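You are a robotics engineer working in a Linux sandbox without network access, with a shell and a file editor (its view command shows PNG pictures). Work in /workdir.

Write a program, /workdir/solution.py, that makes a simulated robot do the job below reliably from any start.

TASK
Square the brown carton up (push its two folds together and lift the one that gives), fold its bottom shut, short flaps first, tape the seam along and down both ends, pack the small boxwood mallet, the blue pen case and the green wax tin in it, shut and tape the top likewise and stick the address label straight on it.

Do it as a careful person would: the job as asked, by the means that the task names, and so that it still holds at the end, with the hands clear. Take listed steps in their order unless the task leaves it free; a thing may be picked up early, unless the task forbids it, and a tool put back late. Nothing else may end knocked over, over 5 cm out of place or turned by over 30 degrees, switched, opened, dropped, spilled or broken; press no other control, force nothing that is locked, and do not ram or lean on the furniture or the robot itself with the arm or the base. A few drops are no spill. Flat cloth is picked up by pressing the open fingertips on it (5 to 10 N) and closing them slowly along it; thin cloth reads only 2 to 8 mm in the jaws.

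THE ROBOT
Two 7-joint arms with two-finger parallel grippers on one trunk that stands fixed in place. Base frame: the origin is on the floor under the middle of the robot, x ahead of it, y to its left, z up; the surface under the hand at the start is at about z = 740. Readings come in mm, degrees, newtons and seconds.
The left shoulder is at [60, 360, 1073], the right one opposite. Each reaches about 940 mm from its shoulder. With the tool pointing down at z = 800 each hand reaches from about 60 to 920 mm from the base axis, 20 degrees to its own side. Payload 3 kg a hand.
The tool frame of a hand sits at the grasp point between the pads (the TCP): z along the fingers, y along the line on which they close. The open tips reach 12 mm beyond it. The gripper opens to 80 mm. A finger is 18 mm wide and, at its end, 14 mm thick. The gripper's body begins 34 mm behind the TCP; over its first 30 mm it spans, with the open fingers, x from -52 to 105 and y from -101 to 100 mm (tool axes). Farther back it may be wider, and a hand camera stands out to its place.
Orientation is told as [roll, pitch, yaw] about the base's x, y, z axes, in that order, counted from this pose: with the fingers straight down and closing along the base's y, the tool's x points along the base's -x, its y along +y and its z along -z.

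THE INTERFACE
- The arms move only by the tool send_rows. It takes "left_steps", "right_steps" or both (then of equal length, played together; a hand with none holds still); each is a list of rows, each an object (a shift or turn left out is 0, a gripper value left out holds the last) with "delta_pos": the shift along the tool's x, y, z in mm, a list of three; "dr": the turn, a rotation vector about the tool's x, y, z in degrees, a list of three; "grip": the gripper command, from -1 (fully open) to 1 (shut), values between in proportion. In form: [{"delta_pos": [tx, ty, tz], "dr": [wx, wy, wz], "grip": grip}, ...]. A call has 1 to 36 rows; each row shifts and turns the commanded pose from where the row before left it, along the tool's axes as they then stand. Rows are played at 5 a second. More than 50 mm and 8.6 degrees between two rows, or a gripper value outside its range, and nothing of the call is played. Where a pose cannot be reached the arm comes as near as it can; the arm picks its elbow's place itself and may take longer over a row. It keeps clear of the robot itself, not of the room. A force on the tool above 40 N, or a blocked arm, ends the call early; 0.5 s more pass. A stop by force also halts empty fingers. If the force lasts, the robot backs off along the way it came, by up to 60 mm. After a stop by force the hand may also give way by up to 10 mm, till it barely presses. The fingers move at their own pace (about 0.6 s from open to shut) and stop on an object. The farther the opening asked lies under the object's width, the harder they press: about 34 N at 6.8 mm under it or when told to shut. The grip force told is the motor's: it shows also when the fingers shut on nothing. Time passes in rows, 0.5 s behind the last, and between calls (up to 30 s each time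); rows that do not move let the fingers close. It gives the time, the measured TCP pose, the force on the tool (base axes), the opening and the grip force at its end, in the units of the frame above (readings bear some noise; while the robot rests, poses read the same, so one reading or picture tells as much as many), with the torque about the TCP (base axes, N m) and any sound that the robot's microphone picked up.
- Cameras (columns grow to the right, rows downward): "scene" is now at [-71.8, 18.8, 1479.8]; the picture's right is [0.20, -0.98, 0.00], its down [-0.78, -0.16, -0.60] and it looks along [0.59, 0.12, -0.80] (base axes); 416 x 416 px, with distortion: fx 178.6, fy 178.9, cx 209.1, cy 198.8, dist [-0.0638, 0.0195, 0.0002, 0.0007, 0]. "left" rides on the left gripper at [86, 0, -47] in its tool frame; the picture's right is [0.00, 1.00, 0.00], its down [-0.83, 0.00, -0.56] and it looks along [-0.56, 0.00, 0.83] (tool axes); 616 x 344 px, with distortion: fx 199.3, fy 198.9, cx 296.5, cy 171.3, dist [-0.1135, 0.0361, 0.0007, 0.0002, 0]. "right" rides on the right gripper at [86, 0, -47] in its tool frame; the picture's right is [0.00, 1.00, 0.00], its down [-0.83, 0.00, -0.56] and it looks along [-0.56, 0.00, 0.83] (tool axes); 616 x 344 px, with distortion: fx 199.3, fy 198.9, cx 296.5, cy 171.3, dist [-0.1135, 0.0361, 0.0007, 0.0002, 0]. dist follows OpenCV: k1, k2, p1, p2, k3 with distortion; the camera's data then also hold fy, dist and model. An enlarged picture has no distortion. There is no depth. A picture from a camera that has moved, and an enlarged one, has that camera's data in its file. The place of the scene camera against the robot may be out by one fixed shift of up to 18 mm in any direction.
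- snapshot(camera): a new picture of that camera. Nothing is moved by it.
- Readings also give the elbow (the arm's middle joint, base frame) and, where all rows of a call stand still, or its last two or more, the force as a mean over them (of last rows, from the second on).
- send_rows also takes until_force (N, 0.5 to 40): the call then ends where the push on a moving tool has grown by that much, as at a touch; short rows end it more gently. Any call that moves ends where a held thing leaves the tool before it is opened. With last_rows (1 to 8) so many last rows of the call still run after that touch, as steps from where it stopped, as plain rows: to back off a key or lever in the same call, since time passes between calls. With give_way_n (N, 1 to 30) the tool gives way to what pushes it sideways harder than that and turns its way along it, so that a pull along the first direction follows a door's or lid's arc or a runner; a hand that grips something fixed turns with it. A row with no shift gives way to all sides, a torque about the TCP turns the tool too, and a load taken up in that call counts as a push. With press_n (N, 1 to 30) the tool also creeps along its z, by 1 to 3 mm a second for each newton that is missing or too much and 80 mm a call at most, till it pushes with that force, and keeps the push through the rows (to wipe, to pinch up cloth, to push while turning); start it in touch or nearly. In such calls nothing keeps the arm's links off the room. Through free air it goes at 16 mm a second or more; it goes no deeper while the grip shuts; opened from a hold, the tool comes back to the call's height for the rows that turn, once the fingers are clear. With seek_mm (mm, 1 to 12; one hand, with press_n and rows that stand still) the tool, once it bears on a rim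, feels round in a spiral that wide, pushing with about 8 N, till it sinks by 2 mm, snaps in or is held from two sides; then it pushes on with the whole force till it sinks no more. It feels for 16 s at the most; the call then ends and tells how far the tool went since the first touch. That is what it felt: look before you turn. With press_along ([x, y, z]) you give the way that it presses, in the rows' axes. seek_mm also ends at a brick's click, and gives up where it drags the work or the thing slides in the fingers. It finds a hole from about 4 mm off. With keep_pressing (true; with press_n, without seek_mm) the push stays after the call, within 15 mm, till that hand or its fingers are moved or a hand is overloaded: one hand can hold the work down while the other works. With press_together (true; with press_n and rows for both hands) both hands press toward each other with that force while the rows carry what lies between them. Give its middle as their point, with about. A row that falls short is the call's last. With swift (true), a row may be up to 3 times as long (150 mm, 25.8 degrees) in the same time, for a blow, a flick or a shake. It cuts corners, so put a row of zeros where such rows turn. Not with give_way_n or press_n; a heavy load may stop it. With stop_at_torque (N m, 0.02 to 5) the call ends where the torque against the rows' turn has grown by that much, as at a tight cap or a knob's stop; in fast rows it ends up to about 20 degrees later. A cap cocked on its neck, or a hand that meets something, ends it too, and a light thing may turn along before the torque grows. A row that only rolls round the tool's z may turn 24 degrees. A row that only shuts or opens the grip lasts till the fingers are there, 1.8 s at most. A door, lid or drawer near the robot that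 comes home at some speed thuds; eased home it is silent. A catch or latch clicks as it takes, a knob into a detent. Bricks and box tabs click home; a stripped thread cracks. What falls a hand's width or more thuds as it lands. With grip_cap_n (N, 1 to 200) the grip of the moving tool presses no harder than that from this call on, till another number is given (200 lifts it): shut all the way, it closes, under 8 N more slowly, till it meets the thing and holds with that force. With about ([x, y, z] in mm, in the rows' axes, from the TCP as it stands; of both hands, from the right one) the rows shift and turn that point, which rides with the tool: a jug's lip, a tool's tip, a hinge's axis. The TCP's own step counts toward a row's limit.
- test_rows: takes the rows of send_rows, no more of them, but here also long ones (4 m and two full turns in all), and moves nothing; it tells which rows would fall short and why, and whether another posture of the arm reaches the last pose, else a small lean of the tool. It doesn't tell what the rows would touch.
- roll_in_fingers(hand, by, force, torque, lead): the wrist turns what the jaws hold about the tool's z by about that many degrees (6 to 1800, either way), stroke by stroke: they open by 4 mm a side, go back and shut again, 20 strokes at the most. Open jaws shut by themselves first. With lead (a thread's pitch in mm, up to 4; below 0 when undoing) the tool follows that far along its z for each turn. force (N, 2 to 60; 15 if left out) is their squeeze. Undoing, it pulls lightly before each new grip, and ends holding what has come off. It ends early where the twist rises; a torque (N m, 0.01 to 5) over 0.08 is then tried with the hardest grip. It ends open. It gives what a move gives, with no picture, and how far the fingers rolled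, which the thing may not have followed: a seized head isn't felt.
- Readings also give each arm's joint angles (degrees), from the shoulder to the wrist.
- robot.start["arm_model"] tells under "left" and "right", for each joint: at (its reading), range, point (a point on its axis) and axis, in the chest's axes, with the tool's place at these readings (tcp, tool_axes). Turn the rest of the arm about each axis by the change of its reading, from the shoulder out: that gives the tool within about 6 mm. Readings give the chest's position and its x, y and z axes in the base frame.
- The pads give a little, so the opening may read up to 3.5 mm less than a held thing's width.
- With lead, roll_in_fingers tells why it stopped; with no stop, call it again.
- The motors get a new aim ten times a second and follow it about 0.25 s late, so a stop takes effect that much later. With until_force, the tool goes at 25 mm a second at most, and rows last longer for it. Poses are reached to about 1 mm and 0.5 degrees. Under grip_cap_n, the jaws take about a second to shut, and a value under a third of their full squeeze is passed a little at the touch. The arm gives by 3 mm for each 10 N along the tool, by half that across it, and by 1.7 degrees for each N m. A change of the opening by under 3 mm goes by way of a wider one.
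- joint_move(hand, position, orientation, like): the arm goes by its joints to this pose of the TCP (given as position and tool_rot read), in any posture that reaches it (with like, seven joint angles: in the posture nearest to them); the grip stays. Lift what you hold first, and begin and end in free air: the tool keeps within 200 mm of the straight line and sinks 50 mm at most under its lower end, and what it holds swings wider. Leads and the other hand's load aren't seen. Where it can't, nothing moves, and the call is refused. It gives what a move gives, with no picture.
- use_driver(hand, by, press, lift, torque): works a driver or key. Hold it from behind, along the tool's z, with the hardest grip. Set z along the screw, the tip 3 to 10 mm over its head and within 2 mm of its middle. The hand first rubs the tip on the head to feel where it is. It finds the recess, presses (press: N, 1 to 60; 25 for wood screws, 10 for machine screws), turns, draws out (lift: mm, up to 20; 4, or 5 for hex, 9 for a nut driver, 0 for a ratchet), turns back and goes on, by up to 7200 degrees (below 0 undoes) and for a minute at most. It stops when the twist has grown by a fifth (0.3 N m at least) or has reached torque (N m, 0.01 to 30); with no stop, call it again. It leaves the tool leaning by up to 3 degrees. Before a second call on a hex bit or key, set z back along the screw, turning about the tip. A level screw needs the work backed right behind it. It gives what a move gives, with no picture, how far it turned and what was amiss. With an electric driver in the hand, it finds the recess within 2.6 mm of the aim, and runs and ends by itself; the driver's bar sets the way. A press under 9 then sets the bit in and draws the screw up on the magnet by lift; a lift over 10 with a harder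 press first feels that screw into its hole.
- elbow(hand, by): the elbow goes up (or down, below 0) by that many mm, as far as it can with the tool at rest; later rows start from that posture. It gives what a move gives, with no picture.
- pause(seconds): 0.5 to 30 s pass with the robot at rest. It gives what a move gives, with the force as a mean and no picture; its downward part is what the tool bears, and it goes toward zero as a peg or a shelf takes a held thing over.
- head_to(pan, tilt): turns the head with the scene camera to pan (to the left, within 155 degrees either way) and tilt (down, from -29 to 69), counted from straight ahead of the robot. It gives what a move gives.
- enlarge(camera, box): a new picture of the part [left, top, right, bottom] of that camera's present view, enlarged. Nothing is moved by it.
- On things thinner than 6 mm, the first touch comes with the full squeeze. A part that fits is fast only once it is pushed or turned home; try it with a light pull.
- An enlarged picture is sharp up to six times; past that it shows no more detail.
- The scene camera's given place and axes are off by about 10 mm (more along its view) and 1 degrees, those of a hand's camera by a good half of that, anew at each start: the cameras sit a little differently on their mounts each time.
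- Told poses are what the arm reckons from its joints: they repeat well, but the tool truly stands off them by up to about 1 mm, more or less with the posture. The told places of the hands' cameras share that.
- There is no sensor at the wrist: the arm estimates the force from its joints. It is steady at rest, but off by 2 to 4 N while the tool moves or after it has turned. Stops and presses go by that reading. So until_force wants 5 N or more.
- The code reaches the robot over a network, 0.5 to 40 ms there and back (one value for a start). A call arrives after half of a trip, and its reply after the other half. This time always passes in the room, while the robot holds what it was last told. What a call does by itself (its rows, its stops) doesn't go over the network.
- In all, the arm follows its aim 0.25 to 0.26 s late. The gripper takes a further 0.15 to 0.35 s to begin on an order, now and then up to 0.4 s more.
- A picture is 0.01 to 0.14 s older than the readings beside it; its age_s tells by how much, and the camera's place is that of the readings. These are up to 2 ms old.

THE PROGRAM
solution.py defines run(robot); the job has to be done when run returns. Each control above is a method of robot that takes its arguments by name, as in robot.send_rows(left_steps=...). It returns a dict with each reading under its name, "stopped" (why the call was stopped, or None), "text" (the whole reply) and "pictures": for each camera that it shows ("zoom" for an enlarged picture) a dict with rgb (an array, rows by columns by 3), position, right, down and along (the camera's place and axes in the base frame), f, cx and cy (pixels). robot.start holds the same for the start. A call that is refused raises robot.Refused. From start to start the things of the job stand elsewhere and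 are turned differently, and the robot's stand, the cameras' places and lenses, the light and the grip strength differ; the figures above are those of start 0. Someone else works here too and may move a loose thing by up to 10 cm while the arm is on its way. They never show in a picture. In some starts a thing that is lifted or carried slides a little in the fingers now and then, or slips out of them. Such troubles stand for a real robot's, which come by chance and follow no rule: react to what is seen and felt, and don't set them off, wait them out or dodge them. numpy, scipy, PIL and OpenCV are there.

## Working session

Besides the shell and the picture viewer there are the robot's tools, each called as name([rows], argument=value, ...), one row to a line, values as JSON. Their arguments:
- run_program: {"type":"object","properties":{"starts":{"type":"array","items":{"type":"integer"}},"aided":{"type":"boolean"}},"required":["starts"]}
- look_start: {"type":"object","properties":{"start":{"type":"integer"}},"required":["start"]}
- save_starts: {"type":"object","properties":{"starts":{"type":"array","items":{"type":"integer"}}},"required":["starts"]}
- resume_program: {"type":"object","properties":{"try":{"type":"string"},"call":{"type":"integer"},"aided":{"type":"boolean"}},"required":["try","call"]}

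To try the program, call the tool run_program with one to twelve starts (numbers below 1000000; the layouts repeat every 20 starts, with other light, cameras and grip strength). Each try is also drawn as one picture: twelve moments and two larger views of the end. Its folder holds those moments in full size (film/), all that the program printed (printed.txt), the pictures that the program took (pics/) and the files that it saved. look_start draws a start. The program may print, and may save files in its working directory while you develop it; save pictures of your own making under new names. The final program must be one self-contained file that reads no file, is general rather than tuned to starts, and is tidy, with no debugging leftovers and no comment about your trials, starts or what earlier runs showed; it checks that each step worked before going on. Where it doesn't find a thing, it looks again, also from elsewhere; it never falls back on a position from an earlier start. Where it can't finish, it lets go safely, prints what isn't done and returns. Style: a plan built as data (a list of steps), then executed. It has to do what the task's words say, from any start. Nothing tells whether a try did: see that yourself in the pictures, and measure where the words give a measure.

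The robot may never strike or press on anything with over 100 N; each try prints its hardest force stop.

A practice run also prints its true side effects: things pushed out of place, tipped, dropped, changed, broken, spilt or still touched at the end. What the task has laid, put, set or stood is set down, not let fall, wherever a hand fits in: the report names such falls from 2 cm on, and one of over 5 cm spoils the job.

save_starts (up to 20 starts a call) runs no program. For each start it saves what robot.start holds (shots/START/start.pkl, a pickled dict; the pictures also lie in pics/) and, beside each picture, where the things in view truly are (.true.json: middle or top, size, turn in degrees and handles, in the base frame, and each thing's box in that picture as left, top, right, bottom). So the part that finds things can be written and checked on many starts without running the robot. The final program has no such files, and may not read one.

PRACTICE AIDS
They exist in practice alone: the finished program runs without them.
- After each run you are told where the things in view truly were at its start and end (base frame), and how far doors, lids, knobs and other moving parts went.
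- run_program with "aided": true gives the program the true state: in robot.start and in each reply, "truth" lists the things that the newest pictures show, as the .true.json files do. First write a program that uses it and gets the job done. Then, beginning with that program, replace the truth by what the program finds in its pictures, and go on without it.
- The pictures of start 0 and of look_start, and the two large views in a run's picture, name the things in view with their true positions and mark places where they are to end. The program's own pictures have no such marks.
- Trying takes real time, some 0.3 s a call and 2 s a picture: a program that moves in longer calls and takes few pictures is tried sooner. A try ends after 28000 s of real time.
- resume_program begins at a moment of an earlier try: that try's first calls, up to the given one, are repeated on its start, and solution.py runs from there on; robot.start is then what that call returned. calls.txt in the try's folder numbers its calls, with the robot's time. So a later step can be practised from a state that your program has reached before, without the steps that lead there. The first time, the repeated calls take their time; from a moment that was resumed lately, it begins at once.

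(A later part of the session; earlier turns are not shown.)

```bash
cd /workdir && cat src/b2_see.py src/c1_skills.py
```

```text
# ---------------------------------------------------------------- seeing

def cuboid(xs, ys, zs):
    return np.array([(x, y, z) for x in xs for y in ys for z in zs], float)


def rings(axis, centre, *sections):
    """Circles round an axis; a section is (way along the axis, radius)."""
    spokes = np.array([rot(axis, angle) @ Y for angle in range(0, 360, 12)])
    return np.vstack([vec(*centre) + way * axis + radius * spokes for way, radius in sections])


def on_leaflet(*points):
    return np.array([(up * sin(LEAFLET_LEAN), y, up * cos(LEAFLET_LEAN)) for y, up in points])


# Hues are log(red / green) and log(blue / green), less those of the table.
HUES = {"card": (0.18, -0.24), "tape": (0.35, -0.62), "yellow": (0.17, -0.82), "green": (-0.39, -0.29),
        "navy": (-0.29, 0.49), "blue": (-0.40, 0.43)}

# How a thing looks: its colour, the turn after which it looks alike, the point that shows
# in the middle of its patch of colour, and its convex parts.
Look = namedtuple("Look", "colour period middle parts")
LOOKS = {
    "gun": Look("blue", 360, (36, 11, 55), [rings(Z, (36, 10.5, 0), (55, 38)), cuboid((-151.5, -23), (-26, -8), (14, 44))]),
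    "feeder": Look("label", 180, (5, 0, 75), [cuboid((-57.5, 57.5), (-38, 38), (75.3,))]),
    "leaflet": Look("taped card", 360, on_leaflet((102, 53))[0],
                    [on_leaflet((117, 91), (55, 67), (55, 40), (86, 16), (149, 40), (149, 67)),
                     on_leaflet((-52, 15), (-52, 83), (-147, 83), (-147, 15)),
                     on_leaflet((178, 249), (126, 230), (126, 193), (178, 213))]),
    "pen case": Look("navy", 180, (0, 0, 12), [cuboid((-74.5, 74.5), (-19.5, 19.5), (0, 24))]),
    "tin": Look("green", 1, (0, 0, 12), [rings(Z, (0, 0, 0), (0, 26.5), (24, 27.5))]),
    "mallet": Look("yellow", 360, (-20, 0, 25),
                   [rings(X, (0, 0, 26.5), (-97, 22), (-90, 26.8), (-19, 24.8), (-8.5, 20)),
                    rings(X, (0, 0, 23.5), (-10, 11), (80, 13)), rings(X, (0, 0, 22), (78, 13), (89, 14.7), (95.5, 11))]),
    "flat carton": Look("card", 180, (0, 0, 7),
                        [np.vstack([cuboid((-137, 141), (-203.5,), (8,)), cuboid((-137, 133), (203,), (0, 7))])]),
}

# The dark parts of an open hand, in its tool frame: both pads and the camera.
HAND_MARKS = [cuboid((-9.5, 9.5), (40, 49), (-4.6, 9.9)), cuboid((-9.5, 9.5), (-49, -40), (-4.6, 9.9)),
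              vec(92.3, 0, -65.5) + cuboid(*[(-12, 12)] * 3) @ rot(Y, 34)]


def drawn(parts, shape):
    """The pixels that convex parts cover."""
    canvas = np.zeros(shape, np.uint8)
    for part in parts:
        cv2.fillConvexPoly(canvas, cv2.convexHull(np.round(16 * part).astype(np.int32)), 1, shift=4)
    return canvas


def sample(image, pixels):
    return ndimage.map_coordinates(image, np.moveaxis(pixels, -1, 0)[::-1], order=1, mode="nearest", output=float)


def outline_of(parts, shape):
    """Points along the outline of convex parts, as weights of the parts' corners, and the normals there."""
    corners, weights, normals, first = np.vstack(parts), [], [], 0
    for part in parts:
        hull = first + cv2.convexHull(part.astype(np.float32), returnPoints=False).ravel()
        first += len(part)
        for a, b in zip(hull, np.roll(hull, -1)):
            side = corners[b] - corners[a]
            count = 1 + int(np.linalg.norm(side) / 4)
            weights.append(np.zeros((count, len(corners))))
            weights[-1][:, b] = (np.arange(count) + 0.5) / count
            weights[-1][:, a] = 1 - weights[-1][:, b]
            normals += [unit((side[1], -side[0]))] * count
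    weights, normals = np.vstack(weights), np.array(normals)
    outer = sample(drawn(parts, shape), weights @ corners + 2.5 * normals) < 0.5
    return weights[outer], normals[outer]


class View:
    """A picture with its camera's data; error is the camera's turn and shift against what is told."""

    def __init__(self, picture, error, table_colour=(1, 1, 1)):
        self.picture, self.shape = picture, picture["rgb"].shape[:2]
        self.with_error(error)
        self.f, self.centre = vec(picture["f"], picture.get("fy", picture["f"])), vec(picture["cx"], picture["cy"]) - 0.5
        self.rgb = cv2.GaussianBlur(picture["rgb"].astype(np.float32), (0, 0), 0.7) + 4
        logs = np.log(self.rgb / table_colour)
        self.light, self.hue = logs[..., 1], logs[..., ::2] - logs[..., 1:2]

    def with_error(self, error):
        self.position = vec(*self.picture["position"]) + error[3:]
        self.axes = Rotation.from_rotvec(error[:3], degrees=True).apply([self.picture[k] for k in ("right", "down", "along")])
        return self

    def pixels(self, points):
        local = (points - self.position) @ self.axes.T
        flat = local[..., :2] / local[..., 2:]
        (k1, k2), r2 = self.picture.get("dist", (0, 0))[:2], np.sum(flat ** 2, axis=-1, keepdims=True)
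        return self.centre + self.f * flat * (1 + k1 * r2 + k2 * r2 ** 2)

    def point(self, pixel, height):
        ray = np.r_[(pixel - self.centre) / self.f, 1] @ self.axes
        return self.position + ray * (TABLE + height - self.position[2]) / ray[2]

    def mask(self, colour):
        """How much each pixel has that colour, from 0 to 1."""
        if colour in HUES:
            off = np.linalg.norm(self.hue - HUES[colour], axis=-1) / np.linalg.norm(HUES[colour])
            return np.clip(1.5 - (4 if colour in ("tape", "yellow") else 2) * off, 0, 1)
        if colour == "taped card":
            along, across = np.moveaxis(self.hue @ rot(Z, heading(HUES["card"]) - 3)[:2, :2], -1, 0)
            return np.clip((along - 1.5 * np.abs(across)) / 0.14 - 0.5, 0, 1)
        grey = np.clip(3 - 8 * np.linalg.norm(self.hue, axis=-1), 0, 1)
        dark = np.clip(0.5 - (self.light + 0.6) / 0.4, 0, 1)
        if colour == "label":
            solid = np.uint8(ndimage.grey_opening(grey * dark, 2) > 0.5)
            hulls = map(cv2.convexHull, cv2.findContours(solid, cv2.RETR_EXTERNAL, cv2.CHAIN_APPROX_SIMPLE)[0])
            return (1 - dark) * drawn([hull for hull in hulls if np.ptp(hull, axis=0).max() < 0.25 * self.f[0]], self.shape)
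        return grey * dark

    def edges(self, mask, points, normals, reach):
        """How far along its normal from each point the mask ends in a sharp edge; nan where it does not."""
        steps = np.arange(-reach, reach + 0.1, 0.25)

        def fall(image, way):
            inner, outer = (sample(image, points[:, None] + (steps[:, None] + w) * normals[:, None]) for w in (-way, way))
            return inner - outer

        ends = (fall(mask, 3) + fall(mask, 4.5)) / 2
        sharp = np.linalg.norm([fall(self.rgb[..., k], 0.8) for k in range(3)], axis=0)
        rating = sharp * np.clip(4 * ends - 1.2, 0, 1) * (1 - 0.3 * np.abs(steps) / max(reach, 8))
        return np.where(rating.max(axis=1) > 6, steps[rating.argmax(axis=1)], np.nan)

    def fit_outline(self, colour, model, values, reaches=(16, 10, 6, 4, 4)):
        """Changes values till the outline of the parts model(values) lies on the edges of that colour.

        Returns them and the share of the outline that does.
        """
        values, mask = vec(*values), self.mask(colour)
        for reach in reaches:
            weights, normals = outline_of([self.pixels(part) for part in model(values)], self.shape)
            points, *moved = (weights @ self.pixels(np.vstack(model(values + change))) for change in (0, *np.eye(len(values))))
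            ways = self.edges(mask, points, normals, reach)
            seen = np.isfinite(ways)
            if seen.sum() < 10:
                return values, 0.0
            slopes = np.sum((moved - points) * normals, axis=-1).T
            fit = optimize.least_squares(lambda change: np.r_[slopes[seen] @ change - ways[seen], 0.2 * change],
                                         np.zeros(len(values)), loss="cauchy", f_scale=reach / 3)
            values = values + fit.x
        return values, np.sum(np.abs(fit.fun[:seen.sum()]) < 3) / len(seen)

    def fit(self, look, guess):
        """The Place near guess where a thing of that look stands, and the share of its outline that is seen."""
        (x, y, yaw), share = self.fit_outline(look.colour, lambda v: [Place(*v).at(part) for part in look.parts],
                                              (guess.x, guess.y, guess.yaw))
        return Place(x, y, wrap(yaw, look.period)), share

    def candidates(self, look):
        """Places where a thing of that look may stand, the likeliest first."""
        mask = cv2.morphologyEx(np.uint8(self.mask(look.colour) > 0.5), cv2.MORPH_OPEN, np.ones((3, 3)))
        _, patches, sizes, middles = cv2.connectedComponentsWithStats(cv2.morphologyEx(mask, cv2.MORPH_CLOSE, np.ones((5, 5))))

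        def match(place):
            inside = drawn([self.pixels(place.at(part)) for part in look.parts], self.shape)
            around = cv2.dilate(inside, np.ones((7, 7)))
            return np.sum(mask & inside) / (1 + np.sum(mask & around | inside))

        places = []
        for patch in 1 + np.argsort(-sizes[1:, cv2.CC_STAT_AREA])[:12]:
            x, y, _ = self.point(middles[patch], look.middle[2])
            if 150 < x < 1100 and abs(y) < 700:
                places.append(max((Place(x, y, yaw).moved(-look.middle[0], -look.middle[1]) for yaw in range(-180, 180, 10)), key=match))
        return sorted((place for place in places if match(place) > 0.35), key=match, reverse=True)


class Eye:
    """Takes enlarged views with one camera and finds things in them."""

    def __init__(self, arms, camera="scene"):
        self.arms, self.camera, self.error = arms, camera, np.zeros(6)
        self.wide = arms.call("snapshot", camera=camera)["pictures"][camera]
        view = View(self.wide, self.error)
        pixels = view.pixels(lattice((420, 820), (-480, 480), (TABLE, TABLE)))
        colours = np.array([sample(view.rgb[..., k], pixels) for k in range(3)]).T
        self.table_colour = np.median(colours[colours[:, 2] > np.percentile(colours[:, 2], 35)], axis=0)

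    def look(self, points, margin=40):
        """A view of the points with about margin round them."""
        view = View(self.wide, self.error)
        pixels, size = view.pixels(np.vstack([points + margin * way for way in (X, -X, Y, -Y)])), vec(*view.shape[::-1])
        sides = np.round(size * np.clip(np.max(np.ptp(pixels, axis=0) / size), 1 / 7, 1))
        corner = np.round(np.clip((pixels.min(axis=0) + pixels.max(axis=0) - sides) / 2, 0, size - sides))
        reply = self.arms.call("enlarge", camera=self.camera, box=np.r_[corner, corner + sides].astype(int).tolist())
        return View(reply["pictures"]["zoom"], self.error, self.table_colour)

    def overview(self):
        return self.look(cuboid((200, 950), (-520, 570), (TABLE,)), 0)

    def follow(self, look, place):
        """Looks closely where a thing is thought to be; returns its Place and the share of its outline seen."""
        return self.look(place.at(np.vstack(look.parts))).fit(look, place)

    def spot_hand(self, hand):
        """A view of the open hand, its TCP and the pixel where that shows; None if the hand is not made out."""
        pose = self.arms.pose(hand)
        view = self.look(pose.p, 100)

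        def marks(shift):
            return [pose.p + part @ pose.R.T + shift @ view.axes[:2] for part in HAND_MARKS]

        inside = drawn([view.pixels(part) for part in marks(np.zeros(2))], view.shape)
        pattern = 2.0 * inside - cv2.dilate(inside, np.ones((11, 11)))
        match = signal.correlate(view.mask("dark"), pattern, "same")
        found = np.unravel_index(match.argmax(), match.shape)[::-1] - vec(*view.shape[::-1]) // 2
        shift, share = view.fit_outline("dark", marks, found * (view.axes[2] @ (pose.p - view.position)) / view.f)
        return (view, pose.p, view.pixels(pose.p + shift @ view.axes[:2])) if share > 0.5 else None

    def adjust(self, spots):
        """Finds the camera's error from spots of the hands. Returns how many of them agree with it."""
        def misses(error):
            return np.array([(view.with_error(error).pixels(point) - pixel) * 800 / view.f for view, point, pixel in spots])

        self.error = optimize.least_squares(lambda error: np.r_[misses(error).ravel(), error / (3, 3, 3, 40, 40, 40)],
                                            self.error, loss="soft_l1", f_scale=0.7).x
        return np.sum(np.linalg.norm(misses(self.error), axis=1) < 1.5)


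def table_corner(view):
    """The table's near left corner, from the steepest rises of light across its two edges."""
    def edge(ways, across, spread):
        light = np.exp(2 * sample(view.light, view.pixels(ways[:, None, None] * across + spread + TABLE * Z)))
        return ways[np.argmax(ndimage.gaussian_filter1d(np.percentile(light, 75, axis=1), 2, order=1))]

    front = edge(np.arange(150, 520, 3), X, np.outer(np.arange(-450, 450, 10), Y))
    return Place(front, edge(np.arange(720, 440, -3), Y, np.outer(front + np.arange(250, 550, 10), X)))


def survey(view, names, known):
    """The Places of those of the named things that the view shows apart from the known things."""
    found = {}
    for name in names:
        look = LOOKS[name]
        fits = [(place, share) for place, share in (view.fit(look, guess) for guess in view.candidates(look)[:4])
                if share > 0.6 and clearance(place.at([look.middle]), {**known, **found}) > 10]
        if fits:
            found[name] = max(fits, key=lambda fit: fit[1])[0]
    return found


def park(arms, hands=HANDS):
    hover(arms, 380, **{hand: Pose(vec(420, SIDE[hand] * 350, TABLE + 380), tool_axes(-X), 80) for hand in hands})


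def calibrate(arms, eye):
    """Shows the scene camera both hands at several places and takes its error from that."""
    spots = []
    for places in (((450, 230, 280), (400, -150, 280)), ((420, 330, 130), (360, -330, 130)),
                   ((420, 130, 130), (400, -150, 130)), ((640, 200, 130), (520, -420, 130))):
        arms.move(*(Pose(vec(x, y, TABLE + z), tool_axes(unit((-x, -y, 0)), -15), 80) for x, y, z in places), dwell=2)
        spots += filter(None, map(eye.spot_hand, HANDS))
        agreeing = eye.adjust(spots) if spots else 0
    if agreeing < 4:
        raise Failed("the scene camera does not make out the hands")


# ---------------------------------------------------------------- the carton

HALF_LENGTH, HALF_WIDTH = 122.0, 87.0   # from the middle to the walls' middle planes
CARD, FLAP = 3.5, 85.0
RIM_UPSIDE_DOWN, RIM_UPRIGHT = 187.0, 104.0   # height of the upper long flaps' creases
SHORT_DROP = 4.0                              # the short flaps' creases lie this much lower


def on_flap(out, crease, angle, lean, reach, off=0.0, inside=False):
    """Both fingertips on a flap that is folded inward by angle, reach from its crease."""
    side = -1 if inside else 1
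    along, normal = Z * cos(angle) - out * sin(angle), side * (Z * sin(angle) + out * cos(angle))
    R = tool_axes(out, lean)
    contacts = [(reach, R @ vec(-9 * side, 0, 12)), (reach - 18, R @ vec(9 * side, 0, 12)),
                (FLAP, R @ vec(-9 * side, 0, 12 - FLAP + reach))]
    distance, corner = min(contacts, key=lambda contact: normal @ contact[1])
    return Pose(crease + distance * along - corner + (CARD / 2 + off) * normal, R, 60)


def on_long_flap(hand, rim, angle, off=0.0, inside=False):
    out = SIDE[hand] * Y
    lean, reach = (20, 65) if inside else (35, np.interp(angle, [-53, -15, 40], [68, 72, 60]))
    return on_flap(out, HALF_WIDTH * out + rim * Z, angle, lean, reach, off, inside)


def on_short_flap(hand, rim, angle, off=0.0):
    out = -SIDE[hand] * X
    return on_flap(out, HALF_LENGTH * out + (rim - SHORT_DROP) * Z, angle, 15, 62, off)


def sweep(first, last, step=5.0):
    return np.linspace(first, last, int(np.ceil(abs(last - first) / step)) + 1)


def both(arms, place, way, **options):
    """Moves both hands; way(hand) gives a hand's poses in place."""
    arms.move(*([place(pose) for pose in way(hand)] for hand in HANDS), **options)


def hover(arms, height, **goals):
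    """Takes hands over their goals without going below height, and sets their elbows right."""
    ways = {}
    for hand, goal in goals.items():
        begin, end = (pose.plus(Z * max(0, TABLE + height - pose.p[2])) for pose in (arms.aim[hand], goal))
        # The wrist has a stop; it turns by way of the middle of its range.
        middle = 180 - SIDE[hand] * 70
        a, b = (wrap(heading(np.cross(pose.R[:, 1], -Z)) - middle) for pose in (begin, end))
        half = begin.toward(end, 0.5)
        if abs(a - b) > 150:
            half = half._replace(R=tool_axes(rot(Z, middle + (a + b) / 2) @ X))
        ways[hand] = [begin, half, end]
    arms.move(**ways, step=48, turn=8.5)
    for hand in goals:
        arms.set_elbow(hand)


def spread_long_flaps(arms, box, rim):
    def way(hand):
        def at(angle, off=0.0):
            return on_long_flap(hand, rim, angle, off, inside=True)
        return ([at(0, 14)] + [at(a) for a in sweep(0, -98)] + [at(-98)] * 6
                + [at(a, 4) for a in sweep(-95, -45, 10)] + [at(-45, 4).plus(70 * Z)])

    hover(arms, rim + 125, **{hand: box(way(hand)[0]) for hand in HANDS})
    both(arms, box, way)


def fold_short_flaps(arms, box, rim):
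    hover(arms, rim + 125, **{hand: box(on_short_flap(hand, rim, 0, 18)) for hand in HANDS})
    both(arms, box, lambda hand: [on_short_flap(hand, rim, 0, 18)]
         + [on_short_flap(hand, rim, a) for a in sweep(0, 110)])
    arms.wait(15)
    both(arms, box, lambda hand: [on_short_flap(hand, rim, a, 4) for a in sweep(105, 55, 10)]
         + [on_short_flap(hand, rim, 55, 4).plus(70 * Z)])


def fold_long_flaps(arms, box, rim):
    def halfway(hand):
        beside = on_long_flap(hand, rim, -53, 15)
        return [box(pose) for pose in [beside.plus(33 * SIDE[hand] * Y), beside]
                + [on_long_flap(hand, rim, a) for a in sweep(-53, 45)]]

    on_shorts = box(Pose(vec(0, 30, rim - 6), tool_axes(Y), 80))
    hover(arms, rim + 110, left=on_shorts, right=halfway("right")[0])
    arms.move(on_shorts.plus(50 * Z), halfway("right")[0])
    arms.move(on_shorts, halfway("right")[1], step=8)
    arms.go("right", halfway("right")[2:])
    arms.go("left", box(Pose(vec(0, 45, rim + 90), tool_axes(Y), 60)), step=15)
    hover(arms, rim + 110, left=halfway("left")[0])
    arms.go("left", halfway("left"))
    both(arms, box, lambda hand: [on_long_flap(hand, rim, a) for a in sweep(50, 92)])
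    arms.wait(10)
    both(arms, box, lambda hand: [on_long_flap(hand, rim, a, 4) for a in sweep(85, 40)]
         + [on_long_flap(hand, rim, 40, 4).plus(60 * Z)])


# ---------------------------------------------------------------- the tape gun

# The gun's frame as it lies: x toward its head, y toward the side of its roll.
GUN_GRIP = Pose(vec(-42, -17, 31), tool_axes(-X, -10))
ROLLER, ROLLER_RADIUS = vec(141.5, -50.5, 29), 12.0


def holding_gun(x, z, pitch):
    """The hand that has the roller at (x, z) over the seam, the gun's head pitched down by pitch."""
    head = rot(Y, pitch) @ X
    axes = np.column_stack([head, np.cross(-Y, head), -Y])
    return Pose(vec(x, 0, z) + axes @ (GUN_GRIP.p - ROLLER), axes @ GUN_GRIP.R)


def take_gun(arms, gun):
    grip = gun(GUN_GRIP)
    arms.go("right", grip.plus(40 * Z))
    arms.go("right", grip, step=15)
    arms.grip("right", 0)
    arms.shift("right", 20 * Z, step=5)
    arms.shift("right", 270 * Z)


def put_gun_back(arms, gun):
    grip = gun(GUN_GRIP)
    arms.go("right", grip.plus(290 * Z))
    arms.go("right", grip.plus(15 * Z))
    arms.go("right", grip, step=4)
    arms.grip("right", 52)
    arms.shift("right", 200 * Z)


def press_flaps(arms, box, rim):
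    """The left hand holds both long flaps shut, one fingertip on each."""
    R = tool_axes(-X, 25)

    def at(angle):
        tip = vec(-75, 0, rim + 57 * cos(angle) + CARD / 2 * sin(angle))
        return box(Pose(tip - R @ vec(9, 0, 12), R, min(80, 2 * (HALF_WIDTH - 57 * sin(angle)))))

    hover(arms, rim + 110, left=at(55))
    arms.go("left", [at(55).plus(25 * Z)] + [at(a) for a in sweep(55, 96, 4)], dwell=3)


def feel_for_top(arms, at):
    """Lowers the roller, at(z), step by step; returns the z at which it first touches."""
    z = 6.0
    arms.go("right", at(z), step=5, dwell=3)
    free = arms.force("right")[2]
    while z > -12:
        z -= 1.5
        arms.go("right", at(z), dwell=2)
        push = arms.force("right")[2] - free
        if push > 2.5:
            return z + 0.22 * push
    raise Failed("the roller does not meet the flaps")


def run_tape(arms, box, rim):
    wall, top = HALF_LENGTH + CARD / 2 + ROLLER_RADIUS, rim + CARD / 2 + ROLLER_RADIUS
    longer = 0.0

    def gun(x, z, pitch):
        return box(holding_gun(x - longer * cos(pitch), z + longer * sin(pitch), pitch))

    press_flaps(arms, box, rim)
    arms.go("right", [gun(wall + 14, rim - 20, 80).plus(-130 * Y), gun(wall + 14, rim - 45, 80)])
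    arms.go("right", gun(wall - 7, rim - 45, 80), step=3, dwell=3)
    arms.go("right", gun(wall - 7, rim - 5, 80), step=6, dwell=1)
    arms.go("right", [gun(wall - 8, rim + 4, 78), gun(wall - 13, rim + 10, 75), gun(120, top + 4, 70)], step=4, turn=1.5)
    longer = feel_for_top(arms, lambda z: gun(119, top + z, 70)) / sin(70)
    arms.go("right", gun(66, top - 1.3, 70), step=6, dwell=1)

    R = tool_axes(Y, 35)
    hold = box(Pose(vec(20, 62, rim + CARD / 2) - R @ vec(9, 0, 12), R, 80))
    arms.shift("left", vec(-10, 0, 30), step=10)
    arms.shift("left", vec(-20, 20, 50))
    arms.swing("left", hold.plus(vec(-70, 60, 70)))
    arms.go("left", [hold.plus(vec(-70, 60, 60)), hold.plus(vec(0, 15, 15))])
    arms.go("left", [hold.plus(5 * Z), hold.plus(-7 * Z)], step=5, dwell=1)

    arms.go("right", [gun(x, top - np.interp(x, [-60, 66], [2.5, 1.3]), np.interp(x, [-100, 66], [41, 70]))
                      for x in sweep(60, -120, 9)], dwell=1)
    arms.go("right", [gun(-wall - 2, rim + 9, 41), gun(-wall - 5, rim - 4, 41)], step=4, dwell=2)
    arms.go("right", gun(-wall + 5, rim - 6, 41), step=3, dwell=2)
    arms.go("right", gun(-wall + 5, rim - 47, 41), step=5, dwell=2)
    arms.heard.clear()
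    for pitch in range(46, 80, 5):
        blade = max(0, 27 * sin(pitch) - 11 * cos(pitch) - ROLLER_RADIUS)
        arms.go("right", gun(-wall + 5 - blade, rim - 47, pitch), turn=1.5, dwell=2)
        if "snap" in arms.heard:
            break
    arms.shift("right", box.R @ (-30 * X), step=4)
    arms.move(arms.aim["left"].plus(60 * Z), arms.aim["right"].plus(120 * Z))
    arms.go("right", gun(-40, rim + 80, 80).plus(-150 * Y))


def squeezing(hand, height, lean, camera_up, off=-5.0):
    """The edges of both fingertips on a long wall."""
    out = SIDE[hand] * Y
    R = tool_axes(-out, -lean) if camera_up else tool_axes(out, lean)
    edge = R @ vec(9 if camera_up else -9, 0, 12)
    return Pose((HALF_WIDTH + CARD / 2 + off) * out + height * Z - edge, R, 80)


def turn_over(arms, box, goal):
    """Squeezes the long walls between the fingertips of both hands and rolls the carton over."""
    def rolled(hand, angle):
        level = squeezing(hand, 230, 90, True)
        return level._replace(R=rot(Y, -angle) @ level.R)

    hover(arms, 260, **{hand: box(squeezing(hand, 110, 50, True, 40)) for hand in HANDS})
    both(arms, box, lambda hand: [squeezing(hand, 110, 50, True, 15)])
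    both(arms, box, lambda hand: [squeezing(hand, 110, 50, True)], step=3, dwell=2)
    both(arms, box, lambda hand: [squeezing(hand, 130, 50, True)], step=6)
    both(arms, box, lambda hand: [squeezing(hand, 130 + 2.5 * (a - 50), a, True) for a in sweep(50, 90, 4)])
    both(arms, box, lambda hand: [rolled(hand, a) for a in sweep(0, 180, 6)])
    both(arms, goal, lambda hand: [rolled(hand, 180)], step=10, turn=2)
    both(arms, goal, lambda hand: [squeezing(hand, np.interp(a, [30, 90], [128, 230]), a, False) for a in sweep(90, 30, 4)])
    both(arms, goal, lambda hand: [squeezing(hand, 106, 30, False)], step=3, dwell=2)
    both(arms, goal, lambda hand: [squeezing(hand, 107, 30, False, 25)], step=8)
    both(arms, goal, lambda hand: [squeezing(hand, 230, 30, False, 30)])
```

```bash
cd /workdir && cat src/d_pack.py src/e_label.py src/f_room.py; cat dev/dbg.py dev/mk dev/sum dev/out dev/last
```

```text
# ---------------------------------------------------------------- packing

# hold: the hand in the item's Place; turns: turns of that Place that leave the item alike;
# middle: where it balances; laid: the hand in the carton's Place as it lets go. The hand fits in only
# along the carton, so the pen case goes in crosswise with the tin on it, and the mallet beside them.
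Item = namedtuple("Item", "width hold turns middle laid")
ITEMS = {
    "pen case": Item(40, Pose(vec(0, 0, 20), tool_axes(X, -23), 66), (0, 180), vec(0, 0, 18),
                     Pose(vec(14, 8, 38), tool_axes(Y, -23))),
    "tin": Item(55, Pose(vec(0, 0, 20), tool_axes(X, -5), 80), range(0, 360, 20), vec(0, 0, 18),
                Pose(vec(14, -14, 53), tool_axes(Y, -9))),
    "mallet": Item(23, Pose(vec(25, -1.3, 28.2), rot(X, 22) @ tool_axes(X, 6), 44), (0,), vec(-35, 0, 26),
                   Pose(vec(15, 42, 77), rot(X, 20) @ tool_axes(X, -14))),
}


def feel(arms, hand, pose, push, above=4.0, below=10.0):
    """Lowers the hand toward pose step by step till it pushes; returns how far over pose that was."""
    arms.go(hand, pose.plus(above * Z), step=10, dwell=3)
    free = arms.force(hand)[2]
    for height in np.arange(above - 1.5, -below, -1.5):
        arms.go(hand, pose.plus(height * Z), dwell=2)
        if arms.force(hand)[2] - free > push:
            return height
    raise Failed("the fingers meet nothing")


def best_pose(arms, poses, things, room):
    """Of the left hand's poses within reach, the one with most room on the way in; None if there is none."""
    model = arms.model["left"]
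    rated = [(min(clearance(hands_at(*(pose.plus(-back * pose.R[:, 2]) for back in (0, 50, 100))), things), 30), pose)
             for pose in poses]
    rated = [(free, model.margin(model.posture(pose, model.least_twist(pose)), [pose]), pose) for free, pose in rated if free >= room]
    rated = [(free + min(margin, 40) / 4, pose) for free, margin, pose in rated if margin > 3]
    return max(rated, key=lambda entry: entry[0])[1] if rated else None


def best_hold(arms, name, things, room):
    item = ITEMS[name]
    return best_pose(arms, [things[name].moved(yaw=turn)(item.hold) for turn in item.turns], without(things, name), room)


def way_in(arms, hold):
    return [arms.model["left"].outward(hold.plus(-back * hold.R[:, 2])) for back in (220, 130, 85, 45)]


def take(arms, hold):
    way = way_in(arms, hold)
    arms.go("left", way)
    arms.go("left", hold, step=10)
    arms.grip("left", 0)
    arms.go("left", way[-1].with_gap(0), step=8)


def carry(arms, hold, place, goal):
    """Takes an item at hold and sets it down at goal."""
    laid = goal(place.inside(hold)).with_gap(0)
    take(arms, hold)
    arms.go("left", [way_in(arms, laid)[-1], laid.plus(10 * Z)], step=15)
    arms.go("left", laid, step=4)
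    arms.grip("left", hold.gap)
    arms.go("left", way_in(arms, laid.with_gap(hold.gap))[::-1])


def drag(arms, touch, place, goal):
    """Presses the fingertips on an item at touch and slides it to goal."""
    arms.go("left", way_in(arms, touch))
    feel(arms, "left", touch, 9)
    pressed = place.inside(arms.aim["left"])
    arms.go("left", [place.toward(goal, share)(pressed) for share in sweep(0, 1, 0.1)], step=8, turn=3)
    arms.go("left", way_in(arms, arms.aim["left"])[::-1])


def lay_in(arms, name, box):
    item = ITEMS[name]
    laid = box(item.laid)
    hover(arms, 280, left=laid)
    arms.set_elbow("left", 45)
    arms.go("left", laid.plus(90 * Z), step=20)
    arms.go("left", laid.plus(40 * Z), step=10)
    arms.go("left", laid.plus(15 * Z), step=5)
    arms.try_move(laid.plus(box.R @ vec(-7 if name == "mallet" else 0, 0, 0)), step=3, until_force=7)
    arms.grip("left", item.width + 14)
    arms.shift("left", 30 * Z, step=10)
    arms.shift("left", 200 * Z)


# ---------------------------------------------------------------- the label

TOP = RIM_UPRIGHT + CARD / 2
LABEL_END, LABEL_SIDE = 57.0, 43.5   # where its far end is laid in the carton's Place: on the left flap


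def pinching_label(x, y, z, grasp, pitch=35, gap=None):
    """One finger over the label and one under it; grasp tells the camera's side and the wrist's lean."""
    side, lean = grasp
    return Pose(vec(x, y, z), rot(Y, pitch - 90) @ tool_axes(side * Y, side * lean), gap)


def take_label(arms, feeder, box):
    """Peels the label off by its free end; returns the grasp."""
    def way(grasp):
        picking = [feeder(pinching_label(x, 0, z, grasp, gap=36)) for x, z in ((-80, 220), (-80, 150), (-80, 84), (-52, 84))]
        laying = box(pinching_label(LABEL_END - 76, LABEL_SIDE, TOP + 130, grasp))
        return picking + [picking[0].toward(laying, share) for share in sweep(0, 1, 0.1)] + [laying.plus(-100 * Z)]

    rated = {(side, lean): arms.model["left"].best_posture(way((side, lean))) for side in (1, -1) for lean in (-30, -15, 15, 30)}
    grasp = max(rated, key=lambda key: rated[key][0])
    above, *down, pinch = way(grasp)[:4]
    if not arms.swing("left", above, rated[grasp][1]):
        raise Failed("the left hand cannot come at the label")
    arms.go("left", [above] + down, step=25)
    arms.go("left", [pinch] + [pinch.with_gap(gap) for gap in (24, 12, 0)], step=6, dwell=3)
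    arms.go("left", [feeder(pinching_label(x, 0, z, grasp)) for x, z in ((-57, 97), (-57, 120), (-60, 160))], step=6)
    arms.go("left", above.plus(20 * Z).with_gap(0), step=20)
    return grasp


def on_label(box, x, z, gap=24, lean=26):
    R = tool_axes(X, lean)
    return box(Pose(vec(LABEL_END + x, LABEL_SIDE, TOP + z) - R @ vec(9, 0, 12), R, gap))


def lay_label(arms, box, grasp):
    """Lays the label from its far end, has the right hand press that end and draws the fingers off."""
    def at(x, z, pitch, gap=None):
        return box(pinching_label(LABEL_END + x, LABEL_SIDE, TOP + z, grasp, pitch, gap))

    arms.go("left", [at(-79, 135, 35), at(-79, 92, 35)], step=25, turn=5, dwell=3)
    arms.go("left", [at(-80, 77, 35), at(-90, 60, 42), at(-98, 43, 52)], step=4)
    hover(arms, 260, right=on_label(box, 30, 40))
    arms.go("right", [on_label(box, 30, 40), on_label(box, -8, 8)])
    arms.go("right", on_label(box, -8, -4), step=4, dwell=3)
    arms.go("left", at(-98, 43, 52, 14), dwell=3)
    arms.go("left", at(-122, 45, 52), step=3)
    arms.go("left", [at(-140, 70, 52), at(-140, 170, 52)])
    arms.go("right", on_label(box, -8, 8), step=6)


def press_label(arms, box):
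    for gap, places in ((8, sweep(-6, -108, 13)), (44, sweep(-108, -6, 13))):
        arms.go("right", on_label(box, places[0], 8, gap, 10), dwell=2)
        arms.go("right", [on_label(box, x, z, gap, 10) for x in places for z in (6, 1, -4, -4, -4, 6)])


# ---------------------------------------------------------------- choosing where to work

def crowding(points, things):
    """The cost of having the points among the things; items can be moved away, the rest cannot."""
    in_the_way = sum(clearance(points, {name: things[name]}) < 8 for name in ITEMS if name in things)
    return 70 * in_the_way + max(0, 22 - clearance(points, without(things, *ITEMS))) ** 2


def cheapest(options, cost, points, things):
    """The option with the least sum of its own cost and the crowding of its points."""
    best, least = None, np.inf
    for option in sorted(options, key=cost):
        if cost(option) >= least:
            break
        total = cost(option) + crowding(points(option), things)
        if total < least:
            best, least = option, total
    if best is None or clearance(points(best), without(things, *ITEMS)) < -5:
        raise Failed("there is no room for the carton")
    return best


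def apart(a, b):
    return np.linalg.norm(a.p - b.p) + 2 * abs(wrap(a.yaw - b.yaw))


def along(way, points):
    return np.vstack([place.at(points) for place in way])


def best_way(points, start, goal, things):
    """Places from start to goal for a thing with those points, by a detour where that keeps it clear."""
    def way(by):
        return [start.toward(by, share) for share in sweep(0, 0.8, 0.2)] + [by.toward(goal, share) for share in sweep(0, 1, 0.2)]

    middle = start.toward(goal, 0.5)
    detours = [Place(middle.x + x, middle.y + y, start.toward(goal, share).yaw)
               for x in range(-60, 61, 20) for y in range(-60, 61, 20) for share in (0, 0.5, 1)]
    return way(cheapest(detours, lambda by: apart(by, middle) / 2, lambda by: along(way(by)[1:], points), things))


Spots = namedtuple("Spots", "flat lying work needed")


def choose_spots(arms, things):
    """Where the carton is to be opened, squared and packed, and the points that this work needs free."""
    start, edge, things = things["flat carton"], things["table"].x, without(things, "flat carton")
    rim, wall = RIM_UPRIGHT, HALF_LENGTH + 2 * ROLLER_RADIUS

    packing = np.vstack([STANDING, lattice((-122, 122), (-175, 175), (88, 88), 20), lattice((-190, 190), (-30, 30), (40, 40), 20),
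                         hands_at(on_short_flap("right", rim, 0, 18), holding_gun(wall, rim - 45, 80).with_gap(22),
                                  *(squeezing(hand, 106, 30, False, 25) for hand in HANDS))])
    near_wall = holding_gun(-wall, rim - 47, 41)
    spots = [Place(x, y, yaw) for x in range(470, 640, 10) for y in range(-140, 110, 10) for yaw in (0, 8) if x > edge + 145]
    work = cheapest([spot for spot in spots if arms.model["right"].span(spot(near_wall)) > 272],
                    lambda spot: apart(spot, Place(550, -10)), lambda spot: spot.at(packing), things)

    squaring = np.vstack([lattice((-137, 137), (-40, LEFT_FOLD + 15), (5, 5), 20),
                          vec(0, LEFT_FOLD + 10, 0) + lattice((-137, 137), (0, 0), (0, 170)) @ rot(X, OVERBEND - 90),
                          vec(TUBE / 2, 0, 0) + lattice((0, 0), (-40, LEFT_FOLD + 20), (0, 175)) @ rot(Y, -45),
                          hands_at(*(at_left_fold(angle) for angle in (40, 56, 64, 72)), at_left_fold(94, 8))])
    lying = cheapest([Place(x, y) for x in range(380, 640, 10) for y in range(-280, 20, 10) if x > edge + 120],
                     lambda spot: apart(spot, Place(490, work.y - 95)) / 2, lambda spot: spot.at(squaring), things)

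    opening = np.vstack([FLAT, hands_at(*(at_fold(hand, 2.2, 17) for hand in HANDS))])
    spots = [lying.moved(x, y, yaw) for x in range(-120, 121, 20) for y in range(-30, 171, 10) for yaw in range(-20, 21, 10)]
    flat = cheapest([spot for spot in spots if spot.x > max(edge + 120, 390)], lambda spot: apart(spot, lying) / 2,
                    lambda spot: spot.at(opening), things)

    needed = [work.at(packing), lying.at(squaring), flat.at(opening), along(best_way(FLAT, start, flat, things)[1:], FLAT),
              along(best_way(STANDING, stood_up(lying), work, things), STANDING)]
    choose_spots.parts=needed
    return Spots(flat, lying, work, np.vstack(needed))


def is_ready(arms, name, things, spots, room=7):
    """Whether an item is out of the carton's way and can be seen and taken when its turn comes."""
    then = {**without(things, "flat carton", *list(ITEMS)[:list(ITEMS).index(name)]), "open carton": spots.work}
    points = outline(name, things[name])
    sight = np.vstack([points + share * (HEAD - points) for share in (0, 0.1, 0.2)])
    return (min(clearance(sight, without(then, *ITEMS)), clearance(spots.needed, {name: things[name]})) > room
            and best_hold(arms, name, then, room) is not None)


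def plan_shift(arms, name, things, spots):
    """How to bring an item to the nearest place where it is ready: carry or drag, the hand's pose and that place."""
    item, place, others = ITEMS[name], things[name], without(things, name)
    holds = [Pose(item.middle, rot(X, roll) @ tool_axes(X, lean), 66 if name == "pen case" else 80)
             for roll, lean in ((0, 0), (0, -20), (12, -12))]
    touches = [] if name == "mallet" else [Pose(vec(0, 0, 36), tool_axes(Y), 80 if name == "pen case" else 4)]
    moves = [(x, y, turn) for x in range(-260, 261, 20) for y in range(-260, 261, 20)
             for turn in ((0,) if name == "tin" else range(-30, 31, 15))]
    goals = [place.moved(*move) for move in sorted(moves, key=lambda move: np.linalg.norm(move * vec(1, 1.5, 3)))]
    ready = [other for other in ITEMS if other in others and is_ready(arms, other, things, spots)]
    least = min(4, clearance(outline(name, place), others) - 1)
    for skill, poses, lift in ((carry, holds, 35), (drag, touches, 0)):
        pose = best_pose(arms, [place.moved(yaw=turn)(pose) for pose in poses for turn in item.turns], others, 5)
        for goal in goals if pose else ():
            points, way = outline(name, goal), [place.toward(goal, share) for share in sweep(0.2, 1, 0.2)]
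            if (points[:, 0].min() > things["table"].x + 25 and clearance(points, others) > 15
                    and all(clearance(np.vstack([outline(name, at), hand_points(at(place.inside(pose)))]) + lift * Z, others) > least
                            for at in way)
                    and is_ready(arms, name, {**things, name: goal}, spots, 16)
                    and all(is_ready(arms, other, {**things, name: goal}, spots) for other in ready)
                    and best_pose(arms, [goal(place.inside(pose))], others, 5)):
                return skill, pose, goal
    raise Failed(f"there is no room to take the {name}")


# ======== DEV ONLY
import builtins, json
def log(*a):
    with open('log.txt','a') as f: builtins.print(*a,file=f)
_call=Arms.call
def T(arms): return {t['name'].replace('brown carton ',''):t for t in arms.now.get('truth',[])}
def I(v): return str(np.round(v).astype(int).tolist()).replace(' ','')
def call(self,name,**k):
    import inspect
    r=_call(self,name,**k); self.n=getattr(self,'n',0)+1
    with open('replies.jsonl','a') as f: f.write(json.dumps({'call':name,**{k:v for k,v in r.items() if k not in('pictures','text')},'tail':r['text'].split('head pan, tilt')[-1]},default=str)+'\n')
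    if name in('snapshot','enlarge'): return r
    fn=[f.function for f in inspect.stack(0)[1:] if f.function not in('_send','try_move','move','go','shift','grip','both','wait','call')][0]
    l=self.now; t=T(self); s=f"{self.n} {fn[:12]} t{l['clock']:.0f}"
    for h in HANDS:
        if h+'_steps' in k or k.get('hand')==h: s+=f" {h[0]}{I(l[h+'_position'])} F{I(l[h+'_wrist_force'])} g{l[h+'_finger_gap']:.0f}"
        elif np.linalg.norm(l[h+'_wrist_force'])>6: s+=f" {h[0]}F{I(l[h+'_wrist_force'])}"
        q=np.array(l[h+'_joint angles']); m=self.model[h]
        if (h+'_steps' in k and np.minimum(q-m.range[:,0],m.range[:,1]-q).min()<4) or k.get('hand')==h: s+=' q'+I(q)
    old=getattr(self,'seen',{}); new={}
    if 'brown carton' in t: c=t['brown carton']; new['C']=f"{I(c['centre'])}y{c['yaw']:.0f}t{c['tilt']:.0f}"
    for n in sorted(t):
        if 'now' in t[n] and n not in('back wall','right wall'): new[''.join(w[0] for w in n.split()[:2])]=f":{t[n]['now']:.0f}"
    s+=''.join(f' {a}{b}' for a,b in new.items() if old.get(a)!=b); self.seen={**old,**new}
    tail=[x for x in r['text'].split('head pan, tilt')[-1].split('\n')[1:] if not x.startswith('stops so far')]
    log(s,' / '.join(tail)[:200])
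    return r
Arms.call=call
_init=Arms.__init__
def init(self,robot):
    if 'arm_model' not in robot.start: robot.start['arm_model']=ARM_MODEL
    _init(self,robot)
Arms.__init__=init
def truth(arms,cam='scene'): arms.call('snapshot',camera=cam); return T(arms)
def true_box(arms):
    t=truth(arms); c=t['brown carton']; yaw=wrap(c['yaw'],180)
    if 'inside' in t: return Place(*t['inside']['top'][:2],yaw)
    p=Place(*c['centre'][:2],c['yaw']).moved(y=-86.6 if c['centre'][2]<830 else 86.6); return Place(p.x,p.y,yaw)
def _proj(c,P):
    P=np.atleast_2d(P)-c['position']; x=P@c['right']/(P@c['along']); y=P@c['down']/(P@c['along'])
    if 'dist' in c:
        k1,k2,p1,p2,k3=c['dist']; r2=x*x+y*y; g=1+k1*r2+k2*r2*r2
        x,y=x*g,y*g
    return np.c_[c['cx']+c['f']*x,c['cy']+c.get('fy',c['f'])*y]
def szoom(arms,P,half=45):
    if not hasattr(arms,'sc'): arms.sc=arms.call('snapshot',camera='scene')['pictures']['scene']
    x,y=_proj(arms.sc,vec(*P))[0]
    return arms.call('enlarge',camera='scene',box=[int(x-half),int(y-half),int(x+half),int(y+half)])
def true_things(arms,cam='scene'):
    t=truth(arms,cam); out={}
    for k,n,d in(('pen case','blue pen case',0),('tin','green wax tin',0),('mallet','small boxwood mallet',90),('feeder','address label',90),('gun','blue tape gun',0)):
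        if n in t: out[k]=Place(*t[n]['centre'][:2],t[n]['yaw']+d)
    return out
def show(arms,cam='scene'):
    t=truth(arms,cam)
    log('   ',*[f"{n.split()[-1]}{I(v['centre'])}y{v['yaw']:.0f}t{v['tilt']:.0f}" for n,v in t.items() if 'tilt' in v])
def cam_pose(target,along,dist,down):
    a=unit(along); r=unit(np.cross(down,a)); d=np.cross(a,r)
    R=Rotation.from_matrix(np.c_[r,d,a]@np.c_[vec(0,1,0),vec(-.829,0,-.559),vec(-.559,0,.829)].T).as_matrix()
    return Pose(vec(*target)-a*dist-R@vec(86,0,-47),R)
def hzoom(arms,h,k=2,at=(300,172)):
    w,hh=308/k,172/k
    return arms.call('enlarge',camera=h,box=[int(at[0]-w),int(at[1]-hh),int(at[0]+w),int(at[1]+hh)])
import pickle
_look=Eye.look
def look(self,*a,**k):
    import inspect
    v=_look(self,*a,**k)
    with open('views.pkl','ab') as f: pickle.dump(dict(tag=getattr(self,'tag',None),fn=[x.function for x in inspect.stack(0)[1:5]],picture=v.picture,error=self.error,truth=T(self.arms),hands={h:tuple(self.arms.pose(h))[:2]+(self.arms.gap(h),) for h in HANDS},n=self.arms.n),f)
    return v
Eye.look=look
NAMES={'pen case':('blue pen case',0),'tin':('green wax tin',0),'mallet':('small boxwood mallet',90),'feeder':('address label',90),'gun':('blue tape gun',0)}
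def places(t):
    o={k:Place(*t[n]['centre'][:2],t[n]['yaw']+d) for k,(n,d) in NAMES.items() if n in t}
    if 'inside' in t: o['flat carton']=Place(*t['inside']['top'][:2],t['inside']['yaw']+90).moved(45,-85)
    if 'leaflet' in t: o['leaflet']=Place(*t['leaflet']['centre'][:2],t['leaflet']['yaw']+90).moved(-96.5)
    return o
Place.__repr__=lambda p:f"({p.x:.0f},{p.y:.0f},{p.yaw:.0f})"
def diff(p,q): return f"[{p.x-q.x:.1f},{p.y-q.y:.1f},{wrap(p.yaw-q.yaw,180):.1f}]"
def seen(arms,name,place,share,old):
    t=T(arms); P=places(t)
    if name=='box':
        P={}
        if 'brown carton' in t:
            c=t['brown carton']; P['box']=Place(*c['centre'][:2],c['yaw']).moved(y=-86.6 if c['centre'][2]<830 else 86.6)
    log('  seen',name,place,'%.2f'%share,'moved',diff(place,old),'err',diff(place,P[name]) if name in P else '?')
#!/bin/bash
cd /workdir; cat src/*.py > solution.py
if [ -n "$1" ]; then
python3 -c "
import pickle;print('ARM_MODEL=',pickle.load(open('shots/0/start.pkl','rb'))['arm_model'])" >> solution.py
cat dev/dbg.py >> solution.py; cat "$@" >> solution.py; fi
python3 -m py_compile solution.py
#!/usr/bin/env python3
"""dev/sum RUN [regex] : per start the lines matching regex (default: FAIL and the two before)"""
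import sys,glob,re
for d in sorted(glob.glob(f'/workdir/runs/{sys.argv[1]}_start*'),key=lambda d:int(re.findall(r'start(\d+)',d)[0])):
    s=re.findall(r'start(\d+)',d)[0]
    if len(sys.argv)>3 and s not in sys.argv[3:]: continue
    L=[re.sub(r' [a-z][a-z]:-?0\b','',l.rstrip()) for l in open(d+'/log.txt')]
    if len(sys.argv)>2 and sys.argv[2]: out=[l for l in L if re.search(sys.argv[2],l)]
    else: out=[x for i,l in enumerate(L) if l.startswith('FAIL') for x in L[i-1:i+1]] or ['ok '+[l for l in L if l[0].isdigit()][-1].split()[2]]
    for l in out: print(s+':',l.strip()[:230])
#!/bin/bash
cd /workdir; date; R=$(dev/last); sed "s/\.0\b//g" $R/log.txt | cut -c1-${2:-220}; tail -1 $R/calls.txt; ls $R/pics/*zoom.png >/dev/null 2>&1 && python3 dev/montage.py view/m.png ${1:-3} 1 $R/pics/*zoom.png
#!/bin/bash
ls -d /workdir/runs/* | sort -V | tail -${1:-1}
```

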